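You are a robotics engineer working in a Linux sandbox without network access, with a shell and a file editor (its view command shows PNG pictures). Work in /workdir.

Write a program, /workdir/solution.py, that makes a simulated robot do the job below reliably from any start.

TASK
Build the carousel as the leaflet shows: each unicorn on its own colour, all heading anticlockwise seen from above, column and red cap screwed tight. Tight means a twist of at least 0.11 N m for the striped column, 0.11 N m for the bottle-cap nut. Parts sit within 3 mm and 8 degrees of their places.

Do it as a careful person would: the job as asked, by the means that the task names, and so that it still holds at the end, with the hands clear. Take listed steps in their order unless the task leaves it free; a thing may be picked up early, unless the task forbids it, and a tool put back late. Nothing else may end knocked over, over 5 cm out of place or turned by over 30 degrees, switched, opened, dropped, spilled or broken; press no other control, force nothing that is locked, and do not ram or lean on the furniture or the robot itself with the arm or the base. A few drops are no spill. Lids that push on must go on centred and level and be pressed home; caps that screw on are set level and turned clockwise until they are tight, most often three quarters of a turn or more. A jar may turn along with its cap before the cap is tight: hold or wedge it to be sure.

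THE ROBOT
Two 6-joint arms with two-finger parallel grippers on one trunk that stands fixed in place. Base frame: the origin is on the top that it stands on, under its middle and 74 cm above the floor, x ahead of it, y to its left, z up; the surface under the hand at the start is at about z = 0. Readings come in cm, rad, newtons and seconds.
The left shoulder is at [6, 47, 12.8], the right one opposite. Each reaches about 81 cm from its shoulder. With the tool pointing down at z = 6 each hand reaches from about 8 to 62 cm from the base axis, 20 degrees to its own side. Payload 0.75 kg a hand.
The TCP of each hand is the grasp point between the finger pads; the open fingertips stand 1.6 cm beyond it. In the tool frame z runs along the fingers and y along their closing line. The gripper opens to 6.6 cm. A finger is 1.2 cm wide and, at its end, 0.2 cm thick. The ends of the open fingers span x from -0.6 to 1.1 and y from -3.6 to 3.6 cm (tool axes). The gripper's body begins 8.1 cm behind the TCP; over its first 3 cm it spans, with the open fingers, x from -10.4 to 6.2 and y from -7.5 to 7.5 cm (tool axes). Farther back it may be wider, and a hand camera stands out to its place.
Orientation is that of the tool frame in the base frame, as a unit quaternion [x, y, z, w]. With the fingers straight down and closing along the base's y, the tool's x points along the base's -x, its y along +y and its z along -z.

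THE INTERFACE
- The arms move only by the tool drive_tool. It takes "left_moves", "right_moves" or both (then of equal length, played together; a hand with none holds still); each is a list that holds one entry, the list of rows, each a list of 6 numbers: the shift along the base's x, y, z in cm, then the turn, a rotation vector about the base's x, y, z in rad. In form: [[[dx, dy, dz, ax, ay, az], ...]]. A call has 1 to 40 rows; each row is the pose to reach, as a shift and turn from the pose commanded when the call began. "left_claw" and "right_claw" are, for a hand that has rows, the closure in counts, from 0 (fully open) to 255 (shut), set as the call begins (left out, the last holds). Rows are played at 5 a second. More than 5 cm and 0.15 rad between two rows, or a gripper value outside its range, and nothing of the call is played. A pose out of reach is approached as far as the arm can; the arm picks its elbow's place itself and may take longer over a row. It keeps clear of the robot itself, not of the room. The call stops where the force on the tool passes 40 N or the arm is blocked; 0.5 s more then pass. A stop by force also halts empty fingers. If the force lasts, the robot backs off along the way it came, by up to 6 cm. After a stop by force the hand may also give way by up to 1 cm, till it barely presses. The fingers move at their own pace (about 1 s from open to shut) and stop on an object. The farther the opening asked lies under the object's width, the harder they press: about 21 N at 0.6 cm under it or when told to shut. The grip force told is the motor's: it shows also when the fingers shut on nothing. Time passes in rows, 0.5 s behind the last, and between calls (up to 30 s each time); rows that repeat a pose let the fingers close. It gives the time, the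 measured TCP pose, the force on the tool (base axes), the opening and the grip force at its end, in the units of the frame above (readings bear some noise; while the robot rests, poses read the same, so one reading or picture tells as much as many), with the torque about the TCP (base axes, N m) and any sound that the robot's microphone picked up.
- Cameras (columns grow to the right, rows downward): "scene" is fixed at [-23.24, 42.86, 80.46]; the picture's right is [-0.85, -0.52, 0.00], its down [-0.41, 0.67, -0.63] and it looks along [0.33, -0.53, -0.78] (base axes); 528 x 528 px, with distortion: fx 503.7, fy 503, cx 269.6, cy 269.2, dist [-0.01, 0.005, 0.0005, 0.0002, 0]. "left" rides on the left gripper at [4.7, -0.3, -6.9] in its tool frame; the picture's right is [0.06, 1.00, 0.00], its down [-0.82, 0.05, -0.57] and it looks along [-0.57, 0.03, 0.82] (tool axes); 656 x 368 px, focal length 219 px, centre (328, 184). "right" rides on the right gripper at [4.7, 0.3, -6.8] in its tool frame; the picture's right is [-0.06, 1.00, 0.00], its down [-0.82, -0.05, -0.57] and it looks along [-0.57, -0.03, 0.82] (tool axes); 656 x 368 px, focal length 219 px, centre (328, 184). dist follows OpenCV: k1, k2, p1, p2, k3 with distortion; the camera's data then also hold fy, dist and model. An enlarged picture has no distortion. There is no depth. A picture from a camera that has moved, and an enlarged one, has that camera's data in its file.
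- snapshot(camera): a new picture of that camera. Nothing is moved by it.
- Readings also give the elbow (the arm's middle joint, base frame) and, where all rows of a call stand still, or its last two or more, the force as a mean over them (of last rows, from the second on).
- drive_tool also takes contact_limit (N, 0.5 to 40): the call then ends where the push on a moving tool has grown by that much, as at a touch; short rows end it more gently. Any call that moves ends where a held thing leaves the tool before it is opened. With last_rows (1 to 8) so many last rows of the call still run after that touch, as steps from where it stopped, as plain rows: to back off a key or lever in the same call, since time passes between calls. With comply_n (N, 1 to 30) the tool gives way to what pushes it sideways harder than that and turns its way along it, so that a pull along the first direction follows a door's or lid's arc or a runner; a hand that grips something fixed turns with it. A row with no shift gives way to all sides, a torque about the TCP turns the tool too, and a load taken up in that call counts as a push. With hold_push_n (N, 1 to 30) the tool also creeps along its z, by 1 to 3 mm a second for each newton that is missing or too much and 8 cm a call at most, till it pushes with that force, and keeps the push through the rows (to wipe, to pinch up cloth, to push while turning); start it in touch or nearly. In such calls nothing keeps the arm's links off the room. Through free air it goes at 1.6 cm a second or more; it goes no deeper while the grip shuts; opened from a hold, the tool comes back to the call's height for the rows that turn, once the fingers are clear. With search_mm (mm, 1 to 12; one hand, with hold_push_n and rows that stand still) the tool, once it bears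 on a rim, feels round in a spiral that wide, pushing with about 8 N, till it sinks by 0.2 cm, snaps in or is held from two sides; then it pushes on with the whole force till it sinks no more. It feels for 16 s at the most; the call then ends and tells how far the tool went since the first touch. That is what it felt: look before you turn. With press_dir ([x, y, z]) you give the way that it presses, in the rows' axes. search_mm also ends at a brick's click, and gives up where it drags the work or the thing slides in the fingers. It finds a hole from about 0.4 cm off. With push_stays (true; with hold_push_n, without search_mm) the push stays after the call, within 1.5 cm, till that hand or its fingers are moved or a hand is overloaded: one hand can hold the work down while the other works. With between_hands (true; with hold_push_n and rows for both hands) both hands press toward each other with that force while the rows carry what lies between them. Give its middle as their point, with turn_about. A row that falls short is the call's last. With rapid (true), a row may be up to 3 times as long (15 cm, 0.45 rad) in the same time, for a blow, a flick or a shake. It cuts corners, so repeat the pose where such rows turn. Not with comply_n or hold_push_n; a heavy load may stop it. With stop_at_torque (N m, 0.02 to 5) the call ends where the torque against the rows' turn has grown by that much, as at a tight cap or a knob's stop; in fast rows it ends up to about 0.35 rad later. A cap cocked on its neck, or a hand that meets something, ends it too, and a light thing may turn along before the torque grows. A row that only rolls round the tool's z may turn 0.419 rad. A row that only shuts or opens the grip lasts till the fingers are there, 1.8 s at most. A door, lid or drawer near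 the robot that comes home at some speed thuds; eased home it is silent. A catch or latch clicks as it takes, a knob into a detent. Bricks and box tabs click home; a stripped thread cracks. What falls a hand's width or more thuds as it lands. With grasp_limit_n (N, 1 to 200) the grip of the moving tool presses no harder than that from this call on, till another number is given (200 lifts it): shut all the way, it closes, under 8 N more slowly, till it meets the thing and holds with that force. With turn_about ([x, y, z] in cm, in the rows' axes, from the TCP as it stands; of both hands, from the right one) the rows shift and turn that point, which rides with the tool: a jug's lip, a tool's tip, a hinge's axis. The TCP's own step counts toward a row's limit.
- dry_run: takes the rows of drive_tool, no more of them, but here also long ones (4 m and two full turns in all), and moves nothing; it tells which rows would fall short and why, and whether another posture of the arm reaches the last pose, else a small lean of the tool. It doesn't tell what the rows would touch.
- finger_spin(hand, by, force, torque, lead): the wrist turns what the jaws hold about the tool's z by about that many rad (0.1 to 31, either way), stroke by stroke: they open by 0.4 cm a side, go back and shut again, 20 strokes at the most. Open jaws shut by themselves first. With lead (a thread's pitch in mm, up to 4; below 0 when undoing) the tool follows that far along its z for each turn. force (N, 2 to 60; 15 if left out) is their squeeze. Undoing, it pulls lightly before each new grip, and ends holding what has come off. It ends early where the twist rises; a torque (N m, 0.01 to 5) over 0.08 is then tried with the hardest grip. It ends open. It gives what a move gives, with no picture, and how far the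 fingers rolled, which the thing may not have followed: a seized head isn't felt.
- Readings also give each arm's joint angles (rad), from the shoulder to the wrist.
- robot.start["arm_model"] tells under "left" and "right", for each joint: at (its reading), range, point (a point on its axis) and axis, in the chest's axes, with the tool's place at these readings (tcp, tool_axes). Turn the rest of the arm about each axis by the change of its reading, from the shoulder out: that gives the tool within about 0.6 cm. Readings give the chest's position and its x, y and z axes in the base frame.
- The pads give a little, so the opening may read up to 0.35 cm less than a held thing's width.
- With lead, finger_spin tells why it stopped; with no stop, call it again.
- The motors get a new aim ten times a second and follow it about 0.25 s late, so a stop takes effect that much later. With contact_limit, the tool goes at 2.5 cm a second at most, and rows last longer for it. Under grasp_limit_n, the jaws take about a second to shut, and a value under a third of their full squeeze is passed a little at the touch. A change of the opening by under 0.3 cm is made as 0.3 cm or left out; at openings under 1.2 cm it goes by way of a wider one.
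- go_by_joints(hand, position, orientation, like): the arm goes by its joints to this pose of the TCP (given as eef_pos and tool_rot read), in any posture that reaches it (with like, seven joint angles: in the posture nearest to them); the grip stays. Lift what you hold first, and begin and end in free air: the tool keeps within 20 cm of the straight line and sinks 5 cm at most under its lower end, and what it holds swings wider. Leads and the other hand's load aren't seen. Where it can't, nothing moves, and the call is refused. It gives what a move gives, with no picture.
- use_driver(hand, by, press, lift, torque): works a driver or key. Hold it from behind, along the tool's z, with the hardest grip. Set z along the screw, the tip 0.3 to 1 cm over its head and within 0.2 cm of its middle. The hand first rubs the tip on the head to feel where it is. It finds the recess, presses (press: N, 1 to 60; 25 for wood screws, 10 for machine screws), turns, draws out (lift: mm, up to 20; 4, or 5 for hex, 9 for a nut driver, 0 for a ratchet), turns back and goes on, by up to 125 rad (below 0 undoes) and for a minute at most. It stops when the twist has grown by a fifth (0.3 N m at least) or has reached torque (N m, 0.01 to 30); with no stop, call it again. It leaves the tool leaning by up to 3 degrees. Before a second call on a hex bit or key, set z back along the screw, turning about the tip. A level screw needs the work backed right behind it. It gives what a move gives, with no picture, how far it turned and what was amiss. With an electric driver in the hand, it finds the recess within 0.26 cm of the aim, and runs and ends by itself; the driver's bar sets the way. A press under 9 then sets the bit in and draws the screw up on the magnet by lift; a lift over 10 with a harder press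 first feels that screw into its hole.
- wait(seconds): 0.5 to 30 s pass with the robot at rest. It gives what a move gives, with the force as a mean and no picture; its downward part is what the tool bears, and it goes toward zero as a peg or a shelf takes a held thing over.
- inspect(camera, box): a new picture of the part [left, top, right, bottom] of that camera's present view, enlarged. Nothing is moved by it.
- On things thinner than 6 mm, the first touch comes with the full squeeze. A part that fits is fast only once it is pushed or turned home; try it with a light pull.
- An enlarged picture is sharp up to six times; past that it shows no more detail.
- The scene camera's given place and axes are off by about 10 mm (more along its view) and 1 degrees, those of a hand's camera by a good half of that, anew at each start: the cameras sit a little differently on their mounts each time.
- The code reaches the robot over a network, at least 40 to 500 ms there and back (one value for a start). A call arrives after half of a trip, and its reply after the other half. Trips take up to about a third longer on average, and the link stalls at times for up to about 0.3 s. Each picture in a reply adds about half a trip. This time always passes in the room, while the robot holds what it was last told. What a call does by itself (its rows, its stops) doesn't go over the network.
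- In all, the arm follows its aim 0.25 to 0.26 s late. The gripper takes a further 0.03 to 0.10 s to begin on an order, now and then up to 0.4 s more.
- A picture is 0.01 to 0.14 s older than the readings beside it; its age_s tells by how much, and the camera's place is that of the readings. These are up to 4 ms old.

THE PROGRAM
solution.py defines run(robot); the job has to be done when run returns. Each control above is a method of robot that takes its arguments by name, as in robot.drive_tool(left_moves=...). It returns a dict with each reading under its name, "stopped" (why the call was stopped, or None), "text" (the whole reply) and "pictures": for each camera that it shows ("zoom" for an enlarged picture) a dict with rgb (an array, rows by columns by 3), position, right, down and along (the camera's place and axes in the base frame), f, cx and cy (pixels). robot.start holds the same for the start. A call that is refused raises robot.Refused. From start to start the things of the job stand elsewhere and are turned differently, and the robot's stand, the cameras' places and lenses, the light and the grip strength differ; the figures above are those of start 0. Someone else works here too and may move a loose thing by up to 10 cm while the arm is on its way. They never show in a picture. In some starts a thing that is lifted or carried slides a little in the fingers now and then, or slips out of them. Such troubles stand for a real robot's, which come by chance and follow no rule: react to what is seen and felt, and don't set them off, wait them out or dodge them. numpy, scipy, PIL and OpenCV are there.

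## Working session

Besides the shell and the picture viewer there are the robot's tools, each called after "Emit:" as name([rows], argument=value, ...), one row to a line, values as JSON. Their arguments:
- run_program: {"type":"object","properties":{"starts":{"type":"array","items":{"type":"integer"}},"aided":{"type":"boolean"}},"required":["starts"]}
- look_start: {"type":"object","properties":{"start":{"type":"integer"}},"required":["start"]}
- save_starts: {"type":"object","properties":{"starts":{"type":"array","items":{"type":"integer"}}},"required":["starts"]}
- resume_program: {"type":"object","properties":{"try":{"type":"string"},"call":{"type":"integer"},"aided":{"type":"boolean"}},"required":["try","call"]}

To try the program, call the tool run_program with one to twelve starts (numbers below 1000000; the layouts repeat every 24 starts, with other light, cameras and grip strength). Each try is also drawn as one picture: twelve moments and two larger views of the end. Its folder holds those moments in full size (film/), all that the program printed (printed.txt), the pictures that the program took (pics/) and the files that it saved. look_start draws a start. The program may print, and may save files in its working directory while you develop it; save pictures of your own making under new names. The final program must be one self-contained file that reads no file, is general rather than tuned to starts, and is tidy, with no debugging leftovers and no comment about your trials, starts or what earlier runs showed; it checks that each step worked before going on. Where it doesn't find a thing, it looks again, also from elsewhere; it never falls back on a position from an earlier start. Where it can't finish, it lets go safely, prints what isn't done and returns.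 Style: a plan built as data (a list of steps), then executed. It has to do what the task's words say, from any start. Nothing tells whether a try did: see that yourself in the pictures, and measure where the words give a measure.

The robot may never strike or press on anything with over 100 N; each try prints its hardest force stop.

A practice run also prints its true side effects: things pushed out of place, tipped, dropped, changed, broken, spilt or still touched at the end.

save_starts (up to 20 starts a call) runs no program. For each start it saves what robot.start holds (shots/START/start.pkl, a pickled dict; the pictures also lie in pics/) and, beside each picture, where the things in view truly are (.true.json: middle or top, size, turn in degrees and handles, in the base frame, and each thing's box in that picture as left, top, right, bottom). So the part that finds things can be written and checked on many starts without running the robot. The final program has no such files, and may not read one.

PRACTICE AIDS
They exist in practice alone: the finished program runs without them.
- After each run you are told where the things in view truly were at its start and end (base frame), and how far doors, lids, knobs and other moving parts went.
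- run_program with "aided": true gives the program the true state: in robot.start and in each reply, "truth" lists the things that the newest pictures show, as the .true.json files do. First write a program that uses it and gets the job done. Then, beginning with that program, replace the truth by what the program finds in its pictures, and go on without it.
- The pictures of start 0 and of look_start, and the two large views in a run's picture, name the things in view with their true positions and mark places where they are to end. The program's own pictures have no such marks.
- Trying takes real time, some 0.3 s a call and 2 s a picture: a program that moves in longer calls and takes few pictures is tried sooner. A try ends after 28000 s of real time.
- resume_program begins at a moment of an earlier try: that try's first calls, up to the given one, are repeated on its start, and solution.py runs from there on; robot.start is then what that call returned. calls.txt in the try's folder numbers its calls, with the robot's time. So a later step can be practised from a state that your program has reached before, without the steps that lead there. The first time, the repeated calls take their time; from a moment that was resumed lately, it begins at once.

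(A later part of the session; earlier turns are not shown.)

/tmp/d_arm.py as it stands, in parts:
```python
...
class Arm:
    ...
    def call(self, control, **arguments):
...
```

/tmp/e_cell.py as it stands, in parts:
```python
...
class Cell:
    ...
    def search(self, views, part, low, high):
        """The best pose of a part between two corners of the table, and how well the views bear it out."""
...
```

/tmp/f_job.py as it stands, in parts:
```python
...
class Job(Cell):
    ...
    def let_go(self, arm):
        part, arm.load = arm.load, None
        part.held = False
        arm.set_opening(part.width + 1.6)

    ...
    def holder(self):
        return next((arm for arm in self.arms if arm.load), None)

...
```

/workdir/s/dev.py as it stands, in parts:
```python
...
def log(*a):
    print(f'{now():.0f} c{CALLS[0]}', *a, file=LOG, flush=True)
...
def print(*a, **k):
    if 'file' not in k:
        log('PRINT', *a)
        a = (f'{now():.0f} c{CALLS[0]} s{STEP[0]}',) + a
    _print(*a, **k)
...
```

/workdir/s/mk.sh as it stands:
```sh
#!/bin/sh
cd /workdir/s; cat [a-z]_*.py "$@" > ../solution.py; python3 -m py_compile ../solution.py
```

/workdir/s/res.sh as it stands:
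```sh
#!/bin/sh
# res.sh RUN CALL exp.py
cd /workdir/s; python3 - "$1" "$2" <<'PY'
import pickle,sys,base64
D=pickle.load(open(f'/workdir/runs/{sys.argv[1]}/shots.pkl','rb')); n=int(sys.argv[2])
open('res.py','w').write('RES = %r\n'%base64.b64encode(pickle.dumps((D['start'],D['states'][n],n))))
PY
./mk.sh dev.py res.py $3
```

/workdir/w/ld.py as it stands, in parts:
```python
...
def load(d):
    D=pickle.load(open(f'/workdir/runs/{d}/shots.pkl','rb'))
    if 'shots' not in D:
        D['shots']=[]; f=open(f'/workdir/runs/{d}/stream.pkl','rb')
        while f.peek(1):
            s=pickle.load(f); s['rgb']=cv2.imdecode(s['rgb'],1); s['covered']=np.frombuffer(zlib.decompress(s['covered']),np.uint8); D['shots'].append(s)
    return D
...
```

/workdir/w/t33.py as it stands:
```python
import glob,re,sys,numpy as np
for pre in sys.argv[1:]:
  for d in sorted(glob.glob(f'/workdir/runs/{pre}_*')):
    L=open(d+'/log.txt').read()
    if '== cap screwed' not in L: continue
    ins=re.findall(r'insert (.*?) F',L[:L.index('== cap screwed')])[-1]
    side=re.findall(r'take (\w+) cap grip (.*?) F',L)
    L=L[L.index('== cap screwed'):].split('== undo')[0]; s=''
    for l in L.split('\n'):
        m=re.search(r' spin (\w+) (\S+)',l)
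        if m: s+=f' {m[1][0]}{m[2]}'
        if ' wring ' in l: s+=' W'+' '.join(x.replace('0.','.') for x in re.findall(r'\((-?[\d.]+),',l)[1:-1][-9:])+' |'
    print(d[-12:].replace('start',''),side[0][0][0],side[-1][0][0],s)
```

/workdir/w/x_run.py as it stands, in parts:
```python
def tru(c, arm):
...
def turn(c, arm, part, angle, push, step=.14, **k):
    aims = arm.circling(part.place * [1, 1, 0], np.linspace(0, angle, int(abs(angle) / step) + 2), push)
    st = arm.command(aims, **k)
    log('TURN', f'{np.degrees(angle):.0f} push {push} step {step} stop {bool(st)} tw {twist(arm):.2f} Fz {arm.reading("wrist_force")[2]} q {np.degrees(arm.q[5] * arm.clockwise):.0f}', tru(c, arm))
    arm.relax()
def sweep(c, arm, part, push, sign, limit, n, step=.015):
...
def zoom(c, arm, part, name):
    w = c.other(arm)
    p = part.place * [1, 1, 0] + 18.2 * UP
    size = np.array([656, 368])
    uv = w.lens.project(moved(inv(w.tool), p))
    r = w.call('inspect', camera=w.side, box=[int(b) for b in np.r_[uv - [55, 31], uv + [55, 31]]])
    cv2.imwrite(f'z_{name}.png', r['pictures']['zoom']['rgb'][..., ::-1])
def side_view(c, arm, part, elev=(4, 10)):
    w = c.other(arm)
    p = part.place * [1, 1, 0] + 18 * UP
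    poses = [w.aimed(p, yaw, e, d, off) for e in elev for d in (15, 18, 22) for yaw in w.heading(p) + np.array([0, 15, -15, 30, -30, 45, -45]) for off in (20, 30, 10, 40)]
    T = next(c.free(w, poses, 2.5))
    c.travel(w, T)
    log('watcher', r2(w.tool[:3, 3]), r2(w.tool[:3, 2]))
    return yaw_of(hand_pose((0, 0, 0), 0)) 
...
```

```bash
cd /workdir/w; cat t34.py; for n in 064 065; do python t34.py $n; done; python t33.py 2>/dev/null | tail -50
```

```text
import pickle,glob,sys,numpy as np
for pre in sys.argv[1:]:
  for r in sorted(glob.glob(f'/workdir/runs/{pre}_*')):
    try: f=open(f'{r}/stream.pkl','rb')
    except OSError: continue
    S=[]
    while 1:
        try: S.append(pickle.load(f))
        except Exception: break
    if not S or not S[-1].get('truth'): continue
    out=r.split('/')[-1].replace('start','')
    for top,under,zmax in (('striped column','carousel base',13.35),('bottle-cap nut','striped column',19.2)):
        last=None;tot=0;seq=[];u=None
        for s in S:
            T={x['name']:x for x in s['truth']}
            if under in T: u=T[under]['yaw']
            if top not in T or u is None: continue
            if not (zmax-.7<T[top]['centre'][2]<=zmax) or 'carousel base' in T and np.hypot(*(np.subtract(T[top]['centre'],T['carousel base']['centre'])[:2]))>.3: continue
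            rel=T[top]['yaw']-u
            if last is None: seq.append(f'[{rel%360:.0f}]')
            else:
                d=(last-rel+25)%360-25
                tot+=d
                if abs(d)>1: seq.append(f'{tot:.0f}')
            last=rel
        out+='\n    '+top[-6:]+' '+' '.join(seq)+f' end[{(last or 0)%360:.0f}]'
    print(out)
064_128
    column [105] 318 634 949 1254 1256 end[289]
    ap nut [170] 316 634 955 1259 end[350]
064_131
    column [328] 322 638 954 1269 1284 1293 end[115]
    ap nut [221] 321 643 955 1250 1255 end[46]
064_132
    column [28] 316 632 947 1262 1275 1286 1285 1287 end[181]
    ap nut [188] 309 626 947 1255 1258 end[10]
064_134
    column [182] 315 630 945 1249 end[13]
    ap nut [11] 303 630 954 1263 1258 1269 end[182]
064_138
    column [124] 320 637 953 1268 1281 1294 end[270]
    ap nut [63] 317 636 955 1249 1253 end[250]
064_139
    column [304] 321 638 953 1267 1289 1303 end[81]
    ap nut [338] 311 631 952 1251 1253 end[165]
064_140
    column [121] 317 633 948 1264 1277 1292 1289 1291 end[270]
    ap nut [282] 317 647 976 1250 1255 end[107]
064_141
    column [48] 315 632 947 1262 1281 1294 1292 1294 end[194]
    ap nut [327] 322 642 956 1254 1257 end[150]
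065_132
    column [25] 315 630 945 1260 1273 1284 1603 1632 1639 1645 1647 end[178]
    ap nut [198] 313 635 954 1266 end[12]
065_134
    column [183] 316 631 946 1247 1250 1556 1602 1606 1610 end[13]
    ap nut [337] 304 628 949 1262 1269 end[148]
065_138
    column [123] 320 637 953 1267 1281 1288 1597 1643 1647 1648 1654 end[269]
    ap nut [87] 316 637 958 1267 1357 end[170]
065_139
    column [304] 320 638 953 1267 1278 1282 1593 1637 1642 1648 end[96]
    ap nut [349] 314 634 955 1256 end[173]
065_140
    column [121] 316 631 946 1262 1277 1285 1591 1639 1646 1651 end[269]
    ap nut [291] 312 631 960 1252 end[118]
065_141
    column [49] 318 634 949 1264 1282 1292 1610 1641 1648 1655 end[194]
    ap nut [348] 322 643 957 1266 end[161]
```

```bash
cd /workdir/runs/074_start141/pics; for f in *zoom.json; do python -c "
import json,sys
d=json.load(open('$f')); print('$f', {k:d[k] for k in d if k in ('position','along','cx','cy','f')})"; done; ls | wc -l
```

```text
510_zoom.json {'position': [16.16, -15.95, 19.69], 'along': [-0.0039, 0.9845, 0.1754], 'f': 1297.3, 'cx': 292.4, 'cy': 546.1}
521_zoom.json {'position': [16.17, -15.94, 19.69], 'along': [-0.0034, 0.9846, 0.1749], 'f': 1297.3, 'cx': 280.5, 'cy': 546.1}
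523_zoom.json {'position': [16.17, -15.94, 19.69], 'along': [-0.0034, 0.9846, 0.1748], 'f': 1297.3, 'cx': 280.5, 'cy': 546.1}
534_zoom.json {'position': [16.17, -15.93, 19.68], 'along': [-0.0031, 0.9847, 0.1744], 'f': 1297.3, 'cx': 274.6, 'cy': 540.1}
536_zoom.json {'position': [16.17, -15.93, 19.68], 'along': [-0.003, 0.9847, 0.1743], 'f': 1297.3, 'cx': 274.6, 'cy': 540.1}
547_zoom.json {'position': [16.17, -15.93, 19.67], 'along': [-0.0028, 0.9848, 0.1739], 'f': 1297.3, 'cx': 280.5, 'cy': 540.1}
549_zoom.json {'position': [16.18, -15.93, 19.67], 'along': [-0.0028, 0.9848, 0.1739], 'f': 1297.3, 'cx': 280.5, 'cy': 540.1}
560_zoom.json {'position': [16.18, -15.95, 19.67], 'along': [-0.0024, 0.9849, 0.1735], 'f': 1297.3, 'cx': 298.3, 'cy': 534.2}
562_zoom.json {'position': [16.18, -15.95, 19.67], 'along': [-0.0024, 0.9849, 0.1734], 'f': 1297.3, 'cx': 298.3, 'cy': 534.2}
573_zoom.json {'position': [16.18, -15.95, 19.66], 'along': [-0.0023, 0.9849, 0.1732], 'f': 1297.3, 'cx': 310.2, 'cy': 534.2}
575_zoom.json {'position': [16.18, -15.95, 19.66], 'along': [-0.0023, 0.9849, 0.1732], 'f': 1297.3, 'cx': 310.2, 'cy': 534.2}
88
```

```bash
cd /workdir/w; cat > t35.py <<'E'
import glob,sys,re,numpy as np
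for pre in sys.argv[1:]:
  for r in sorted(glob.glob(f'/workdir/runs/{pre}_*')):
    L=open(r+'/log.txt').read().split('\n'); out={}; cur=None
    for l in L:
        if '== ' in l: cur='cap' if 'cap screwed' in l else 'col' if 'column screwed' in l else None if 'recover' not in l else cur
        if not cur: continue
        m=re.search(r'spin (True|False) (\S+)',l)
        if m: out.setdefault(cur,[]).append((m[1][0],float(m[2])))
        m=re.search(r'wring (\S+) (.*)',l)
        if m: out[cur].append(('W',' '.join(f'{a:.2f}'[1:] if a>=0 else '-' for a,b in eval(m[2])[1:-1])))
    s=r.split('/')[-1].replace('start','')
    for k in ('cap',):
        v=out.get(k,[]); sg=np.sign(next((b for a,b in v if a=='F'),1))
        s+=f' {k} {"R" if sg>0 else "L"} '+' '.join('F' if a=='F' else f'T{np.degrees(sg*b+2.79):.0f}' if a=='T' else f'W[{b}]' for a,b in v)
    print(s)
E
python t35.py 058 062 063 064 065
```

```text
058_107 cap R F F F F T3 W[.05 .06 .29 .19 .12 .11 .15 .38 .58]
058_108 cap L F F F T308 W[.10 .05 .53 .75]
058_109 cap R F F F F T19 W[.20 .29]
058_110 cap R F F F T318 W[.27 .26]
058_111 cap L F F F T303 W[.32 .32]
058_112 cap R F F F T316 W[.13 .05 .09 .28 .44]
058_113 cap R F F F T303 W[.31 .57]
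058_114 cap R F F F F T3 W[.04 .03 .04 .12 .11 .10 .10 .28 .47]
058_115 cap R F F F T317 W[.25 .20 .08 .03 .17 .32 .47]
058_116 cap L F F F F T2 W[.10 .19 .21 .10 .08 .18 .26 .52]
058_117 cap R F F F F T1 W[.06 .08 .26 .26]
058_118 cap R F F F F T92 W[.20 .16 .07 .13 .24 .16 .15 .24 .34]
062_120 cap R F F F F T3 W[.09 .07 .08 .22 .20]
062_121 cap L F F F F T2 W[.08 .08 .41 .36]
062_122 cap R F F F T149 W[.05 .03 .05 .04 .05 .06 .04 .08 .07 .07 .07 .06 .06 .05 .12 .07 .09 .09 .07 .05 .08 .10 .08] T166 W[.06 .06 .26 .26]
062_123 cap L F F F F T4 W[.28 .53]
062_124 cap L F F F T312 W[.07 .05 .25 .36]
062_125 cap R F F F F T78 W[.09 .10 .09 .14 .20 .11 .16 .26 .30]
062_126 cap R F F F T311 W[.09 .07 .54 .55]
062_127 cap R F F F T314 W[.04 .41 .62]
062_128 cap R 
062_129 cap R F F F T311 W[.06 .13 .33 .45]
062_130 cap R F F F F T3 W[.09 .07 .07 .11 .19 .19 .22 .29]
062_143 cap R F F F F T10 W[.03 .43 .40]
063_128 cap R F F F T317 W[.33 .23]
063_131 cap R F F F T303 W[.14 .09 .03 .22 .22]
063_132 cap L F F F T319 W[.16 - .16 .21 .25]
063_133 cap R F F F T140 W[.05 .03 .09 .07 .07 .06 .07 .06 .05 .09 .08 .04 .02 .09 .08 .07 .01 .06 .07 .03 .05 .04 .03] T151 W[.10 .15 .08 .08 .07 .43 .43]
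063_134 cap R F F F F T105 W[.06 .07 .06 .08 .09 .09 .07 .21 .19 .13 - .17 .23 .38]
063_135 cap L F F F T319 W[.52 .64]
063_136 cap R F F F F T2 W[.07 .24 .36]
063_137 cap R F F F F T18 W[.05 .01 .32 .51]
063_138 cap R F F F T308 W[.01 .16 .33 .53]
063_139 cap R F F F T308 W[.03 .10 .35 .58]
063_140 cap L F F F F T10 W[.11 0.00 .15 .11 .12 .10 .11 .26 .32]
063_141 cap R F F F F T115 W[.11 .10 .06 .07 .08 .12 .19 .46 .21]
064_128 cap R F F F T317
064_131 cap R F F F T298
064_132 cap R F F F F T6
064_134 cap R F F F F T5
064_138 cap R F F F T309
064_139 cap R F F F T311
064_140 cap L F F F T299 T316
064_141 cap R F F F T303
065_132 cap R F F F T319 W[.23 .21]
065_134 cap R F F F F T11 W[.06 .30 .40]
065_138 cap R F F F F T91 W[.19 .20 .35 .36]
065_139 cap R F F F T317 W[.23 .27]
065_140 cap L F F F T317 W[.14 .16 .11 .07 .10 .18 .36 .46]
065_141 cap L F F F T317 W[.07 .11 .40 .65]
```

```bash
cd /workdir/w; cat > t36.py <<'E'
import pickle,glob,sys,numpy as np
for pre in sys.argv[1:]:
  for r in sorted(glob.glob(f'/workdir/runs/{pre}*')):
    f=open(f'{r}/stream.pkl','rb'); S=[]
    while 1:
        try: S.append(pickle.load(f))
        except Exception: break
    print(r.split('/')[-1]); last=None
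    for s in S:
        T={x['name']:x for x in s['truth'] or []}
        if 'canopy' not in s['built']: continue
        g=lambda n: next(((x['foot_top_z'][0],x['centre'][2],x['foot_top_z'][1],x['tilt']) for k,x in T.items() if n in k),None)
        row=(g('nut'),g('striped canopy'),g('column'))
        if row!=last and row[1] and (row[0] or [20])[0]>17: print('  ',s['call'],s['tag'],*row)
        last=row
E
python t36.py 064_start13 065_start138 | head -90
```

```text
064_start131
   326 check_load (20.1, 20.8, 21.6, 1) (13.2, 15.6, 18.0, 0) (6.5, 12.7, 18.9, 0)
   329 measure (19.6, 20.4, 21.2, 1) (13.2, 15.6, 18.0, 0) (6.5, 12.7, 18.9, 0)
   332 measure (19.4, 20.1, 20.9, 0) (13.2, 15.6, 18.0, 0) (6.5, 12.7, 18.9, 0)
   342 fit_seated (18.4, 19.1, 19.8, 0) (13.2, 15.6, 18.0, 0) (6.5, 12.7, 18.9, 0)
   359 refit (18.3, 19.0, 19.7, 0) (13.2, 15.6, 18.0, 0) (6.5, 12.7, 18.9, 0)
   369 refit (18.2, 18.9, 19.6, 0) (13.2, 15.6, 18.0, 0) (6.5, 12.7, 18.9, 0)
   382 refit (18.1, 18.8, 19.5, 0) (13.2, 15.6, 18.0, 0) (6.5, 12.7, 18.9, 0)
   393 refit (18.0, 18.7, 19.5, 0) (13.2, 15.6, 18.0, 0) (6.5, 12.7, 18.9, 0)
064_start132
   333 check_load (20.0, 20.7, 21.4, 0) (13.2, 15.6, 18.0, 0) (6.5, 12.7, 18.9, 0)
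   336 measure (19.7, 20.5, 21.2, 1) (13.2, 15.6, 18.0, 0) (6.5, 12.7, 18.9, 0)
   344 fit_seated (18.4, 19.1, 19.8, 0) (13.2, 15.6, 18.0, 0) (6.5, 12.7, 18.9, 0)
   361 refit (18.3, 19.0, 19.7, 0) (13.2, 15.6, 18.0, 0) (6.5, 12.7, 18.9, 0)
   371 refit (18.2, 18.9, 19.6, 0) (13.2, 15.6, 18.0, 0) (6.5, 12.7, 18.9, 0)
   381 refit (18.1, 18.8, 19.5, 0) (13.2, 15.6, 18.0, 0) (6.5, 12.7, 18.9, 0)
   391 refit (18.0, 18.7, 19.5, 0) (13.2, 15.6, 18.0, 0) (6.5, 12.7, 18.9, 0)
064_start134
   317 check_load (19.8, 20.6, 21.4, 2) (13.2, 15.6, 18.0, 0) (6.5, 12.7, 18.9, 0)
   320 measure (19.4, 20.2, 20.9, 1) (13.2, 15.6, 18.0, 0) (6.5, 12.7, 18.9, 0)
   323 measure (19.4, 20.2, 21.0, 2) (13.2, 15.6, 18.0, 0) (6.5, 12.7, 18.9, 0)
   331 fit_seated (18.4, 19.1, 19.8, 0) (13.2, 15.6, 18.0, 0) (6.5, 12.7, 18.9, 0)
   348 refit (18.3, 19.0, 19.7, 0) (13.2, 15.6, 18.0, 0) (6.5, 12.7, 18.9, 0)
   358 refit (18.2, 18.9, 19.6, 0) (13.2, 15.6, 18.0, 0) (6.5, 12.7, 18.9, 0)
   369 refit (18.1, 18.8, 19.5, 0) (13.2, 15.6, 18.0, 0) (6.5, 12.7, 18.9, 0)
   380 refit (18.0, 18.7, 19.5, 0) (13.2, 15.6, 18.0, 0) (6.5, 12.7, 18.9, 0)
064_start138
   324 check_load (19.8, 20.6, 21.4, 2) (13.2, 15.6, 18.0, 0) (6.5, 12.7, 18.9, 0)
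   327 measure (19.1, 19.9, 20.6, 0) (13.2, 15.6, 18.0, 0) (6.5, 12.7, 18.9, 0)
   335 fit_seated (18.4, 19.1, 19.8, 0) (13.2, 15.6, 18.0, 0) (6.5, 12.7, 18.9, 0)
   353 refit (18.3, 19.0, 19.7, 0) (13.2, 15.6, 18.0, 0) (6.5, 12.7, 18.9, 0)
   363 refit (18.2, 18.9, 19.6, 0) (13.2, 15.6, 18.0, 0) (6.5, 12.7, 18.9, 0)
   374 refit (18.1, 18.8, 19.5, 0) (13.2, 15.6, 18.0, 0) (6.5, 12.7, 18.9, 0)
   386 refit (18.0, 18.7, 19.5, 0) (13.2, 15.6, 18.0, 0) (6.5, 12.7, 18.9, 0)
064_start139
   318 check_load (19.8, 20.5, 21.3, 2) (13.2, 15.6, 18.0, 0) (6.5, 12.7, 18.9, 0)
   321 measure (19.4, 20.1, 20.9, 0) (13.2, 15.6, 18.0, 0) (6.5, 12.7, 18.9, 0)
   330 fit_seated (18.4, 19.1, 19.8, 0) (13.2, 15.6, 18.0, 0) (6.5, 12.7, 18.9, 0)
   348 refit (18.3, 19.0, 19.7, 0) (13.2, 15.6, 18.0, 0) (6.5, 12.7, 18.9, 0)
   358 refit (18.2, 18.9, 19.6, 0) (13.2, 15.6, 18.0, 0) (6.5, 12.7, 18.9, 0)
   369 refit (18.1, 18.8, 19.5, 0) (13.2, 15.6, 18.0, 0) (6.5, 12.7, 18.9, 0)
   380 refit (18.0, 18.7, 19.5, 0) (13.2, 15.6, 18.0, 0) (6.5, 12.7, 18.9, 0)
065_start138
   382 check_load (19.8, 20.6, 21.3, 2) (13.2, 15.6, 18.0, 0) (6.5, 12.7, 18.9, 0)
   385 measure (19.5, 20.3, 21.0, 1) (13.2, 15.6, 18.0, 0) (6.5, 12.7, 18.9, 0)
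   388 measure (19.2, 20.0, 20.8, 2) (13.2, 15.6, 18.0, 0) (6.5, 12.7, 18.9, 0)
   389 measure (19.3, 20.1, 20.9, 2) (13.2, 15.6, 18.0, 0) (6.5, 12.7, 18.9, 0)
   398 fit_seated (18.4, 19.1, 19.8, 0) (13.2, 15.6, 18.0, 0) (6.5, 12.7, 18.9, 0)
   414 refit (18.3, 19.0, 19.7, 0) (13.2, 15.6, 18.0, 0) (6.5, 12.7, 18.9, 0)
   425 refit (18.2, 18.9, 19.6, 0) (13.2, 15.6, 18.0, 0) (6.5, 12.7, 18.9, 0)
   436 refit (18.1, 18.8, 19.5, 0) (13.2, 15.6, 18.0, 0) (6.5, 12.7, 18.9, 0)
   446 refit (18.0, 18.7, 19.5, 0) (13.2, 15.6, 18.0, 0) (6.5, 12.7, 18.9, 0)
```

```bash
cd /workdir/w; cat > t37.py <<'E'
import pickle,glob,sys,numpy as np
for pre in sys.argv[1:]:
  for r in sorted(glob.glob(f'/workdir/runs/{pre}*')):
    f=open(f'{r}/stream.pkl','rb'); S=[]
    while 1:
        try: S.append(pickle.load(f))
        except Exception: break
    print(r.split('/')[-1]); last=None
    for s in S:
        T={x['name']:x for x in s['truth'] or []}
        g=lambda n: next(((x['foot_top_z'][0],x['centre'][2],x['foot_top_z'][1],x['tilt'],x['yaw']) for k,x in T.items() if n in k),None)
        row=(g('column'),g('spacer'),g('carousel deck'),g('carousel base'))
        if 'column' in s['built'] and 'canopy' not in s['built'] and row!=last and row[0]: print('  ',s['call'],s['tag'],*row)
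        last=row
    print({k:x['size'] for s in S[:12] for x in s['truth'] or [] for k in [x['name']]})
E
python t37.py 064_start131 064_start134 | head -70
```

```text
064_start131
   154 refit (7.0, 13.2, 19.4, 0, -57.0) (3.0, 3.7, 4.4, 0, 87.0) (4.4, 5.4, 6.4, 0, -90.0) (0.0, 3.8, 7.6, 0, -25.0)
   164 refit (6.9, 13.1, 19.3, 0, -19.0) (3.0, 3.7, 4.4, 0, 88.0) (4.4, 5.4, 6.4, 0, -89.0) (0.0, 3.8, 7.6, 0, -25.0)
   175 refit (6.8, 13.0, 19.2, 0, 25.0) (3.0, 3.7, 4.4, 0, 88.0) (4.4, 5.4, 6.4, 0, -89.0) (0.0, 3.8, 7.6, 0, -25.0)
   185 refit (6.6, 12.8, 19.0, 0, 69.0) (3.0, 3.7, 4.4, 0, 88.0) (4.4, 5.4, 6.4, 0, -89.0) (0.0, 3.8, 7.6, 0, -25.0)
   195 refit (6.5, 12.7, 18.9, 0, 114.0) (3.0, 3.7, 4.4, 0, 87.0) (4.4, 5.4, 6.4, 0, -89.0) (0.0, 3.8, 7.6, 0, -25.0)
   206 refit (6.5, 12.7, 18.9, 0, 100.0) (3.0, 3.7, 4.4, 0, 88.0) (4.4, 5.4, 6.4, 0, -88.0) (0.0, 3.8, 7.6, 0, -24.0)
   282 views_of (6.5, 12.7, 18.9, 0, 90.0) (3.0, 3.7, 4.4, 0, 87.0) (4.4, 5.4, 6.4, 0, -90.0) (0.0, 3.8, 7.6, 0, -25.0)
{'carousel base': [16.0, 16.0, 7.6], 'wooden spacer': [2.6, 2.6, 1.4], 'carousel deck': [13.8, 13.9, 2.0], 'pink carousel unicorn': [4.8, 0.4, 7.1], 'yellow carousel unicorn': [4.8, 0.4, 7.1], 'green carousel unicorn': [4.8, 0.4, 7.1], 'blue carousel unicorn': [4.8, 0.4, 7.1], 'purple carousel unicorn': [4.8, 0.4, 7.1], 'striped canopy': [14.4, 14.4, 4.8], 'striped column': [2.5, 2.5, 12.4], 'bottle-cap nut': [3.0, 3.0, 1.4], 'rider board': [17.0, 28.0, 2.1], 'canopy board': [17.0, 33.0, 0.6], 'carousel leaflet': [42.0, 19.3, 26.5]}
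064_start134
   154 refit (7.0, 13.2, 19.4, 0, -62.0) (3.0, 3.7, 4.4, 0, 56.0) (4.4, 5.4, 6.4, 0, 29.0) (0.0, 3.8, 7.6, 0, 116.0)
   164 refit (6.8, 13.0, 19.2, 0, -17.0) (3.0, 3.7, 4.4, 0, 56.0) (4.4, 5.4, 6.4, 0, 29.0) (0.0, 3.8, 7.6, 0, 116.0)
   174 refit (6.7, 12.9, 19.1, 0, 28.0) (3.0, 3.7, 4.4, 0, 56.0) (4.4, 5.4, 6.4, 0, 29.0) (0.0, 3.8, 7.6, 0, 116.0)
   184 refit (6.6, 12.8, 19.0, 0, 73.0) (3.0, 3.7, 4.4, 0, 56.0) (4.4, 5.4, 6.4, 0, 29.0) (0.0, 3.8, 7.6, 0, 116.0)
   195 refit (6.5, 12.7, 18.9, 0, 129.0) (3.0, 3.7, 4.4, 0, 56.0) (4.4, 5.4, 6.4, 0, 29.0) (0.0, 3.8, 7.6, 0, 116.0)
   271 views_of (6.5, 12.7, 18.9, 0, 128.0) (3.0, 3.7, 4.4, 0, 55.0) (4.4, 5.4, 6.4, 0, 29.0) (0.0, 3.8, 7.6, 0, 115.0)
{'carousel base': [16.0, 16.0, 7.6], 'wooden spacer': [2.6, 2.6, 1.4], 'carousel deck': [13.8, 13.9, 2.0], 'pink carousel unicorn': [4.8, 0.4, 7.1], 'yellow carousel unicorn': [4.8, 0.4, 7.1], 'green carousel unicorn': [4.8, 0.4, 7.1], 'blue carousel unicorn': [4.8, 0.4, 7.1], 'purple carousel unicorn': [4.8, 0.4, 7.1], 'striped canopy': [14.4, 14.4, 4.8], 'striped column': [2.5, 2.5, 12.4], 'bottle-cap nut': [3.0, 3.0, 1.4], 'rider board': [17.0, 28.0, 2.1], 'canopy board': [17.0, 33.0, 0.6], 'carousel leaflet': [42.0, 19.3, 26.5]}
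```

```bash
cd /workdir/w; cat > x_e8.py <<'E'
def experiment(c):
    part, arm = c.cap, c.holder()
    side_view(c, arm, part)
    zoom(c, arm, part, 'a0')
    turn(c, arm, part, np.radians(270), 12)
    zoom(c, arm, part, 'a1')
    for k in range(6):
        turn(c, arm, part, np.radians(-44), 12, .07)
        zoom(c, arm, part, f'b{k}')
    turn(c, arm, part, np.radians(250), 12)
    zoom(c, arm, part, 'c0')
    sweep(c, arm, part, 15, 1, .3, 20, .05)
    zoom(c, arm, part, 'c1')
    c.let_go(arm)
    for k in range(4):
        arm.call('wait', seconds=8 if k else 1)
        zoom(c, arm, part, f'd{k}')
        log(tru(c, arm))
E
cat x_lib.py x_e8.py > x_run.py; cd ../s; ./res.sh 071_start141 456 ../w/x_run.py
```

```text
(no output)
```

Emit:
resume_program(try="071_start141", call=456, aided=true)

```text
start 141: the program ran to its end; ended at 927 s after 107 calls; force stops 0; side effects: none; picture: runs/076_start141/film.png
truly, at the start (base frame, cm): carousel base middle [16.5, -3.1, 3.8], turned -113.0 degrees; wooden spacer middle [2.5, 20.0, 1.3], turned 81.0 degrees; carousel deck middle [2.4, -27.2, 1.6], turned -158.0 degrees; pink carousel unicorn middle [9.8, 27.9, 4.2], turned -99.0 degrees; yellow carousel unicorn middle [3.8, 28.9, 4.2], turned -99.0 degrees; green carousel unicorn middle [15.7, 27.0, 4.2], turned -99.0 degrees; blue carousel unicorn middle [8.4, 19.0, 4.2], turned -99.0 degrees; purple carousel unicorn middle [14.3, 18.1, 4.2], turned -99.0 degrees; striped canopy middle [23.5, -34.3, 2.8], turned -98.0 degrees; striped column middle [22.3, 16.9, 6.8], turned 81.0 degrees; bottle-cap nut middle [22.1, 28.0, 1.3], turned 106.0 degrees; carousel leaflet middle [43.3, -10.8, 13.3], turned -90.0 degrees; rider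 board middle [13.6, 22.8, 1.1], turned -99.0 degrees; canopy board middle [12.1, -25.6, 0.3], turned -96.0 degrees
truly, at the end (base frame, cm): carousel base middle [16.2, -2.0, 3.8], turned -110.0 degrees; carousel deck middle [16.1, -2.0, 5.4], turned -177.0 degrees; pink carousel unicorn middle [9.7, 28.1, 4.2], turned -99.0 degrees; yellow carousel unicorn middle [3.7, 29.0, 4.2], turned -98.0 degrees; green carousel unicorn middle [15.6, 27.2, 4.2], turned -99.0 degrees; blue carousel unicorn middle [8.3, 19.2, 4.2], turned -98.0 degrees; purple carousel unicorn middle [14.3, 18.3, 4.2], turned -98.0 degrees; striped canopy middle [16.1, -2.0, 15.6], turned -92.0 degrees; bottle-cap nut middle [16.2, -2.0, 18.7], turned -132.0 degrees; canopy board middle [12.1, -25.6, 0.3], turned -96.0 degrees; carousel leaflet middle [43.3, -10.8, 13.3], turned -90.0 degrees; rider board middle [13.5, 23.0, 1.1], turned -98.0 degrees
926 c563 s8 wall 310 peak MB 116
```

```bash
cd /workdir/w; grep -vE "settle|relax|refit" ../runs/076_start141/log.txt | cut -c1-330; cat > strips.py <<'E'
import cv2,numpy as np,sys,glob
R=sys.argv[1]; names=sys.argv[2:]
ims=[cv2.imread(f'{R}/z_{k}.png') for k in names]
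out=[]
for n,i in zip(names,ims):
    f=i.astype(int); red=(f[...,2]-f[...,1]>60)&(f[...,2]-f[...,0]>60)&(f[...,1]<70)
    red=cv2.morphologyEx(red.astype(np.uint8),cv2.MORPH_OPEN,np.ones((5,5)))
    ys,xs=np.nonzero(red); x0=xs.min(); y0=ys[xs<x0+8].min()
    s=i[max(y0-175,0):y0+25,x0-20:x0+70]; s=np.vstack([np.zeros((200-len(s),90,3),np.uint8),s])
    s=cv2.resize(s,None,fx=2,fy=4,interpolation=cv2.INTER_CUBIC); cv2.putText(s,n,(5,780),0,.8,(255,255,0),2); out.append(s)
cv2.imwrite('o.png',np.hstack(out))
E
python strips.py ../runs/076_start141 a0 a1 b0 b1 b2 b3 b4 b5 c0 c1 d3
```

```text
817 c457 watcher [16.56, -7.74, 21.56] [-0.03, 0.91, -0.41]
826 c464 TURN 270 push 12 step 0.14 stop False tw 0.05 Fz 24.7 q 108 nut -97 [16.3, -2.1, 18.7] nopy -92 lumn - base -112 [16.3, -2.1, 3.8]
832 c471 TURN -44 push 12 step 0.07 stop False tw -0.07 Fz 15.5 q 64 nut -51 [16.2, -2.1, 18.7] nopy -92 lumn - base -111 [16.2, -2.1, 3.8]
838 c478 TURN -44 push 12 step 0.07 stop False tw -0.01 Fz 14.8 q 19 nut -7 [16.2, -2.1, 18.7] nopy -92 lumn - base -111 [16.2, -2.1, 3.8]
843 c485 TURN -44 push 12 step 0.07 stop False tw -0.04 Fz 24.3 q -25 nut 37 [16.3, -2.2, 18.7] nopy -92 lumn - base -111 [16.3, -2.2, 3.8]
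849 c492 TURN -44 push 12 step 0.07 stop False tw -0.05 Fz 14.9 q -69 nut 81 [16.3, -2.2, 18.8] nopy -92 lumn - base -111 [16.3, -2.2, 3.8]
855 c499 TURN -44 push 12 step 0.07 stop False tw -0.04 Fz 23.8 q -114 nut 125 [16.3, -2.2, 18.8] nopy -92 lumn - base -111 [16.3, -2.2, 3.8]
860 c506 TURN -44 push 12 step 0.07 stop False tw -0.03 Fz 2.7 q -158 nut 169 [16.2, -2.0, 18.8] nopy -92 lumn - base -111 [16.2, -2.1, 3.8]
871 c514 TURN 250 push 12 step 0.14 stop False tw 0.12 Fz 8.5 q 90 nut -78 [16.2, -2.0, 18.7] nopy -92 lumn - base -110 [16.2, -2.0, 3.8]
894 c540 SW push 15 x2.9 .05 .10 .12 .05 .04 .09 .04 .07 .10 .06 .05 .10 .12 .10 .11 .08 .06 .09 .09 .11 Fz 9.9 q 147 nut -132 [16.2, -2.0, 18.7] nopy -92 lumn - base -111 [16.2, -2.0, 3.8]
899 c548 nut -132 [16.2, -2.0, 18.7] nopy -92 lumn - base -110 [16.2, -2.0, 3.8]
908 c553 nut -132 [16.2, -2.0, 18.7] nopy -92 lumn - base -110 [16.2, -2.0, 3.8]
917 c558 nut -132 [16.2, -2.0, 18.7] nopy -92 lumn - base -110 [16.2, -2.0, 3.8]
926 c563 nut -132 [16.2, -2.0, 18.7] nopy -92 lumn - base -110 [16.2, -2.0, 3.8]
926 c563 PRINT wall 310 peak MB 116
```

View /workdir/w/o.png

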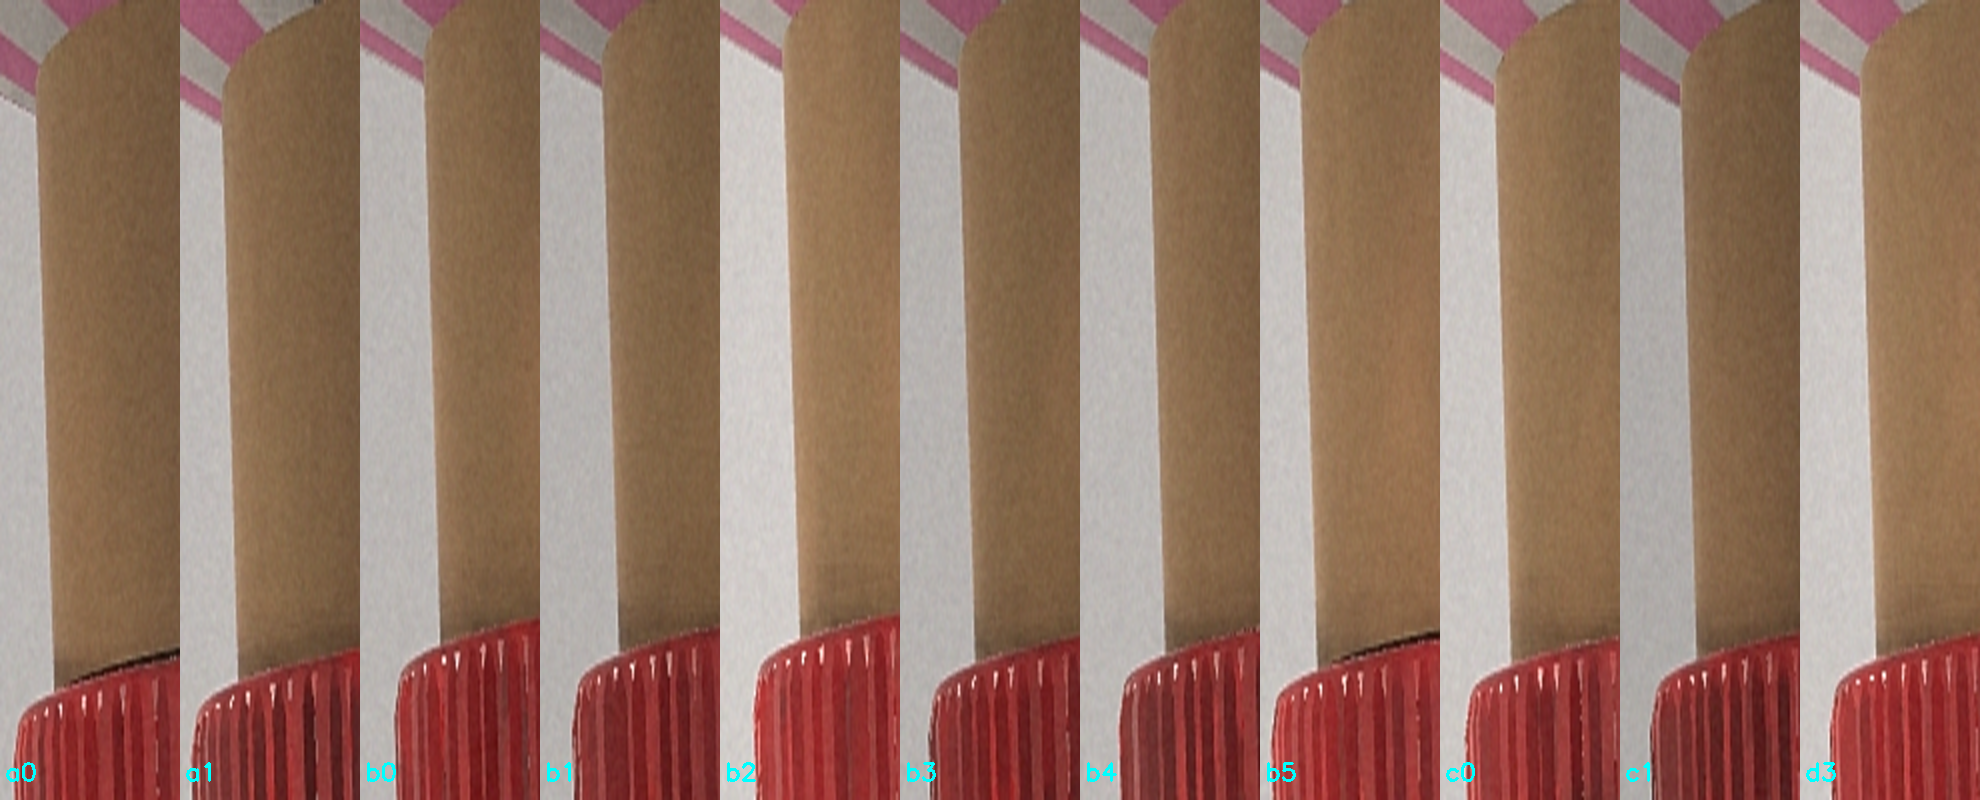

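```bash
cd /workdir/w; python - <<'E'
import cv2,numpy as np
R='../runs/076_start141'
names='a0 a1 b0 b1 b2 b3 b4 b5 c0 c1 d0 d1 d2 d3'.split()
ims={k:cv2.imread(f'{R}/z_{k}.png').astype(np.float32) for k in names}
def sub(v,i):  # subpixel peak
    return i+(v[i-1]-v[i+1])/(2*(v[i-1]-2*v[i]+v[i+1]))
for k,i in ims.items():
    red=(i[...,2]-i[...,1]>50)&(i[...,2]-i[...,0]>50)&(i[...,1]<70)
    red=cv2.morphologyEx(red.astype(np.uint8),cv2.MORPH_OPEN,np.ones((5,5)))
    ys,xs=np.nonzero(red); x0,x1=xs.min(),xs.max()
    row=[]
    for side,x in ((-1,x0),(1,x1)):
        # cap lower edge in the overhang, cone outline beside the hub
        g=cv2.GaussianBlur(i[...,1],(0,0),1)
        xc=x-side*7; col=g[:,xc-1:xc+2].mean(1); y0=ys[np.abs(xs-xc)<2].min()
        d=-np.gradient(col); j=y0-8+np.argmax(d[y0-8:y0+8]); cap=sub(d,j)
        xs2=x+side*np.arange(0,30,3); e=[]
        for xx in xs2:
            col=g[:70,xx]; d=np.gradient(col); j=3+np.argmax(d[3:66]>.45*d[3:66].max()); 
            cand=np.nonzero(d[3:66]>max(2.5,.3*d[3:66].max()))[0]; j=3+cand[-1]; j=j-3+np.argmax(d[j-3:j+1]); e.append(sub(d,j))
        e=np.array(e); p=np.polyfit(np.arange(10),e,1)
        row+= [round(cap-np.median(e-p[0]*np.arange(10)),1)]
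    print(k,x1-x0,row)
cv2.imwrite('o.png',np.vstack([np.hstack([ims['d0'],ims['d1']]),np.hstack([ims['d2'],ims['d3']])]))
E
```

```text
a0 261 [np.float64(153.3), np.float64(120.9)]
a1 262 [np.float64(140.2), np.float64(145.5)]
b0 274 [np.float64(169.8), np.float64(157.6)]
b1 275 [np.float64(147.5), np.float64(147.4)]
b2 265 [np.float64(165.7), np.float64(148.8)]
b3 269 [np.float64(148.2), np.float64(167.0)]
b4 276 [np.float64(179.5), np.float64(162.6)]
b5 261 [np.float64(145.3), np.float64(175.1)]
c0 261 [np.float64(143.9), np.float64(149.9)]
c1 270 [np.float64(144.1), np.float64(159.5)]
d0 269 [np.float64(145.5), np.float64(161.6)]
d1 269 [np.float64(145.7), np.float64(161.0)]
d2 269 [np.float64(145.8), np.float64(160.9)]Traceback (most recent call last):
  File "<stdin>", line 20, in <module>
IndexError: index -1 is out of bounds for axis 0 with size 0
```

```bash
cd /workdir/s; diff -rq . old/v063 | grep -v Only; ./mk.sh dev.py; cd ../runs; grep -l "slipped" 05[3-9]_*/log.txt 06[0-3]_*/log.txt | tr '\n' ' '; echo; grep -h "PRINT" 057_*/log.txt 058_*/log.txt 06[23]_*/log.txt | grep Trouble | sed 's/^[0-9]* c[0-9]* PRINT //' | sort | uniq -c | sort -rn; ls ../w/t3*.py
```

```text
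Files ./dev.py and old/v063/dev.py differ
057_start104/log.txt 062_start124/log.txt 
      7 Trouble: the carousel is not where it was.
      5 Trouble: the right hand met something.
      4 Trouble: the left hand does not get to its place.
      2 Trouble: the deck slipped out of the right hand.
      2 Trouble: the canopy is not where it was.
      1 Trouble: there is no free way for the left hand.
      1 Trouble: the yellow unicorn is not where it was.
      1 Trouble: the spacer is not where it was.
      1 Trouble: the left hand cannot reach that far.
      1 Trouble: the green unicorn is not where it was.
      1 Trouble: the deck is not where it was.
      1 Trouble: the column slipped out of the left hand.
      1 Trouble: the cap is not where it was.
      1 Trouble: the blue unicorn is not where it was.
      1 Trouble: no hand can get at the pink unicorn.
../w/t3.py
../w/t30.py
../w/t31.py
../w/t32.py
../w/t33.py
../w/t34.py
../w/t35.py
../w/t36.py
../w/t37.py
```

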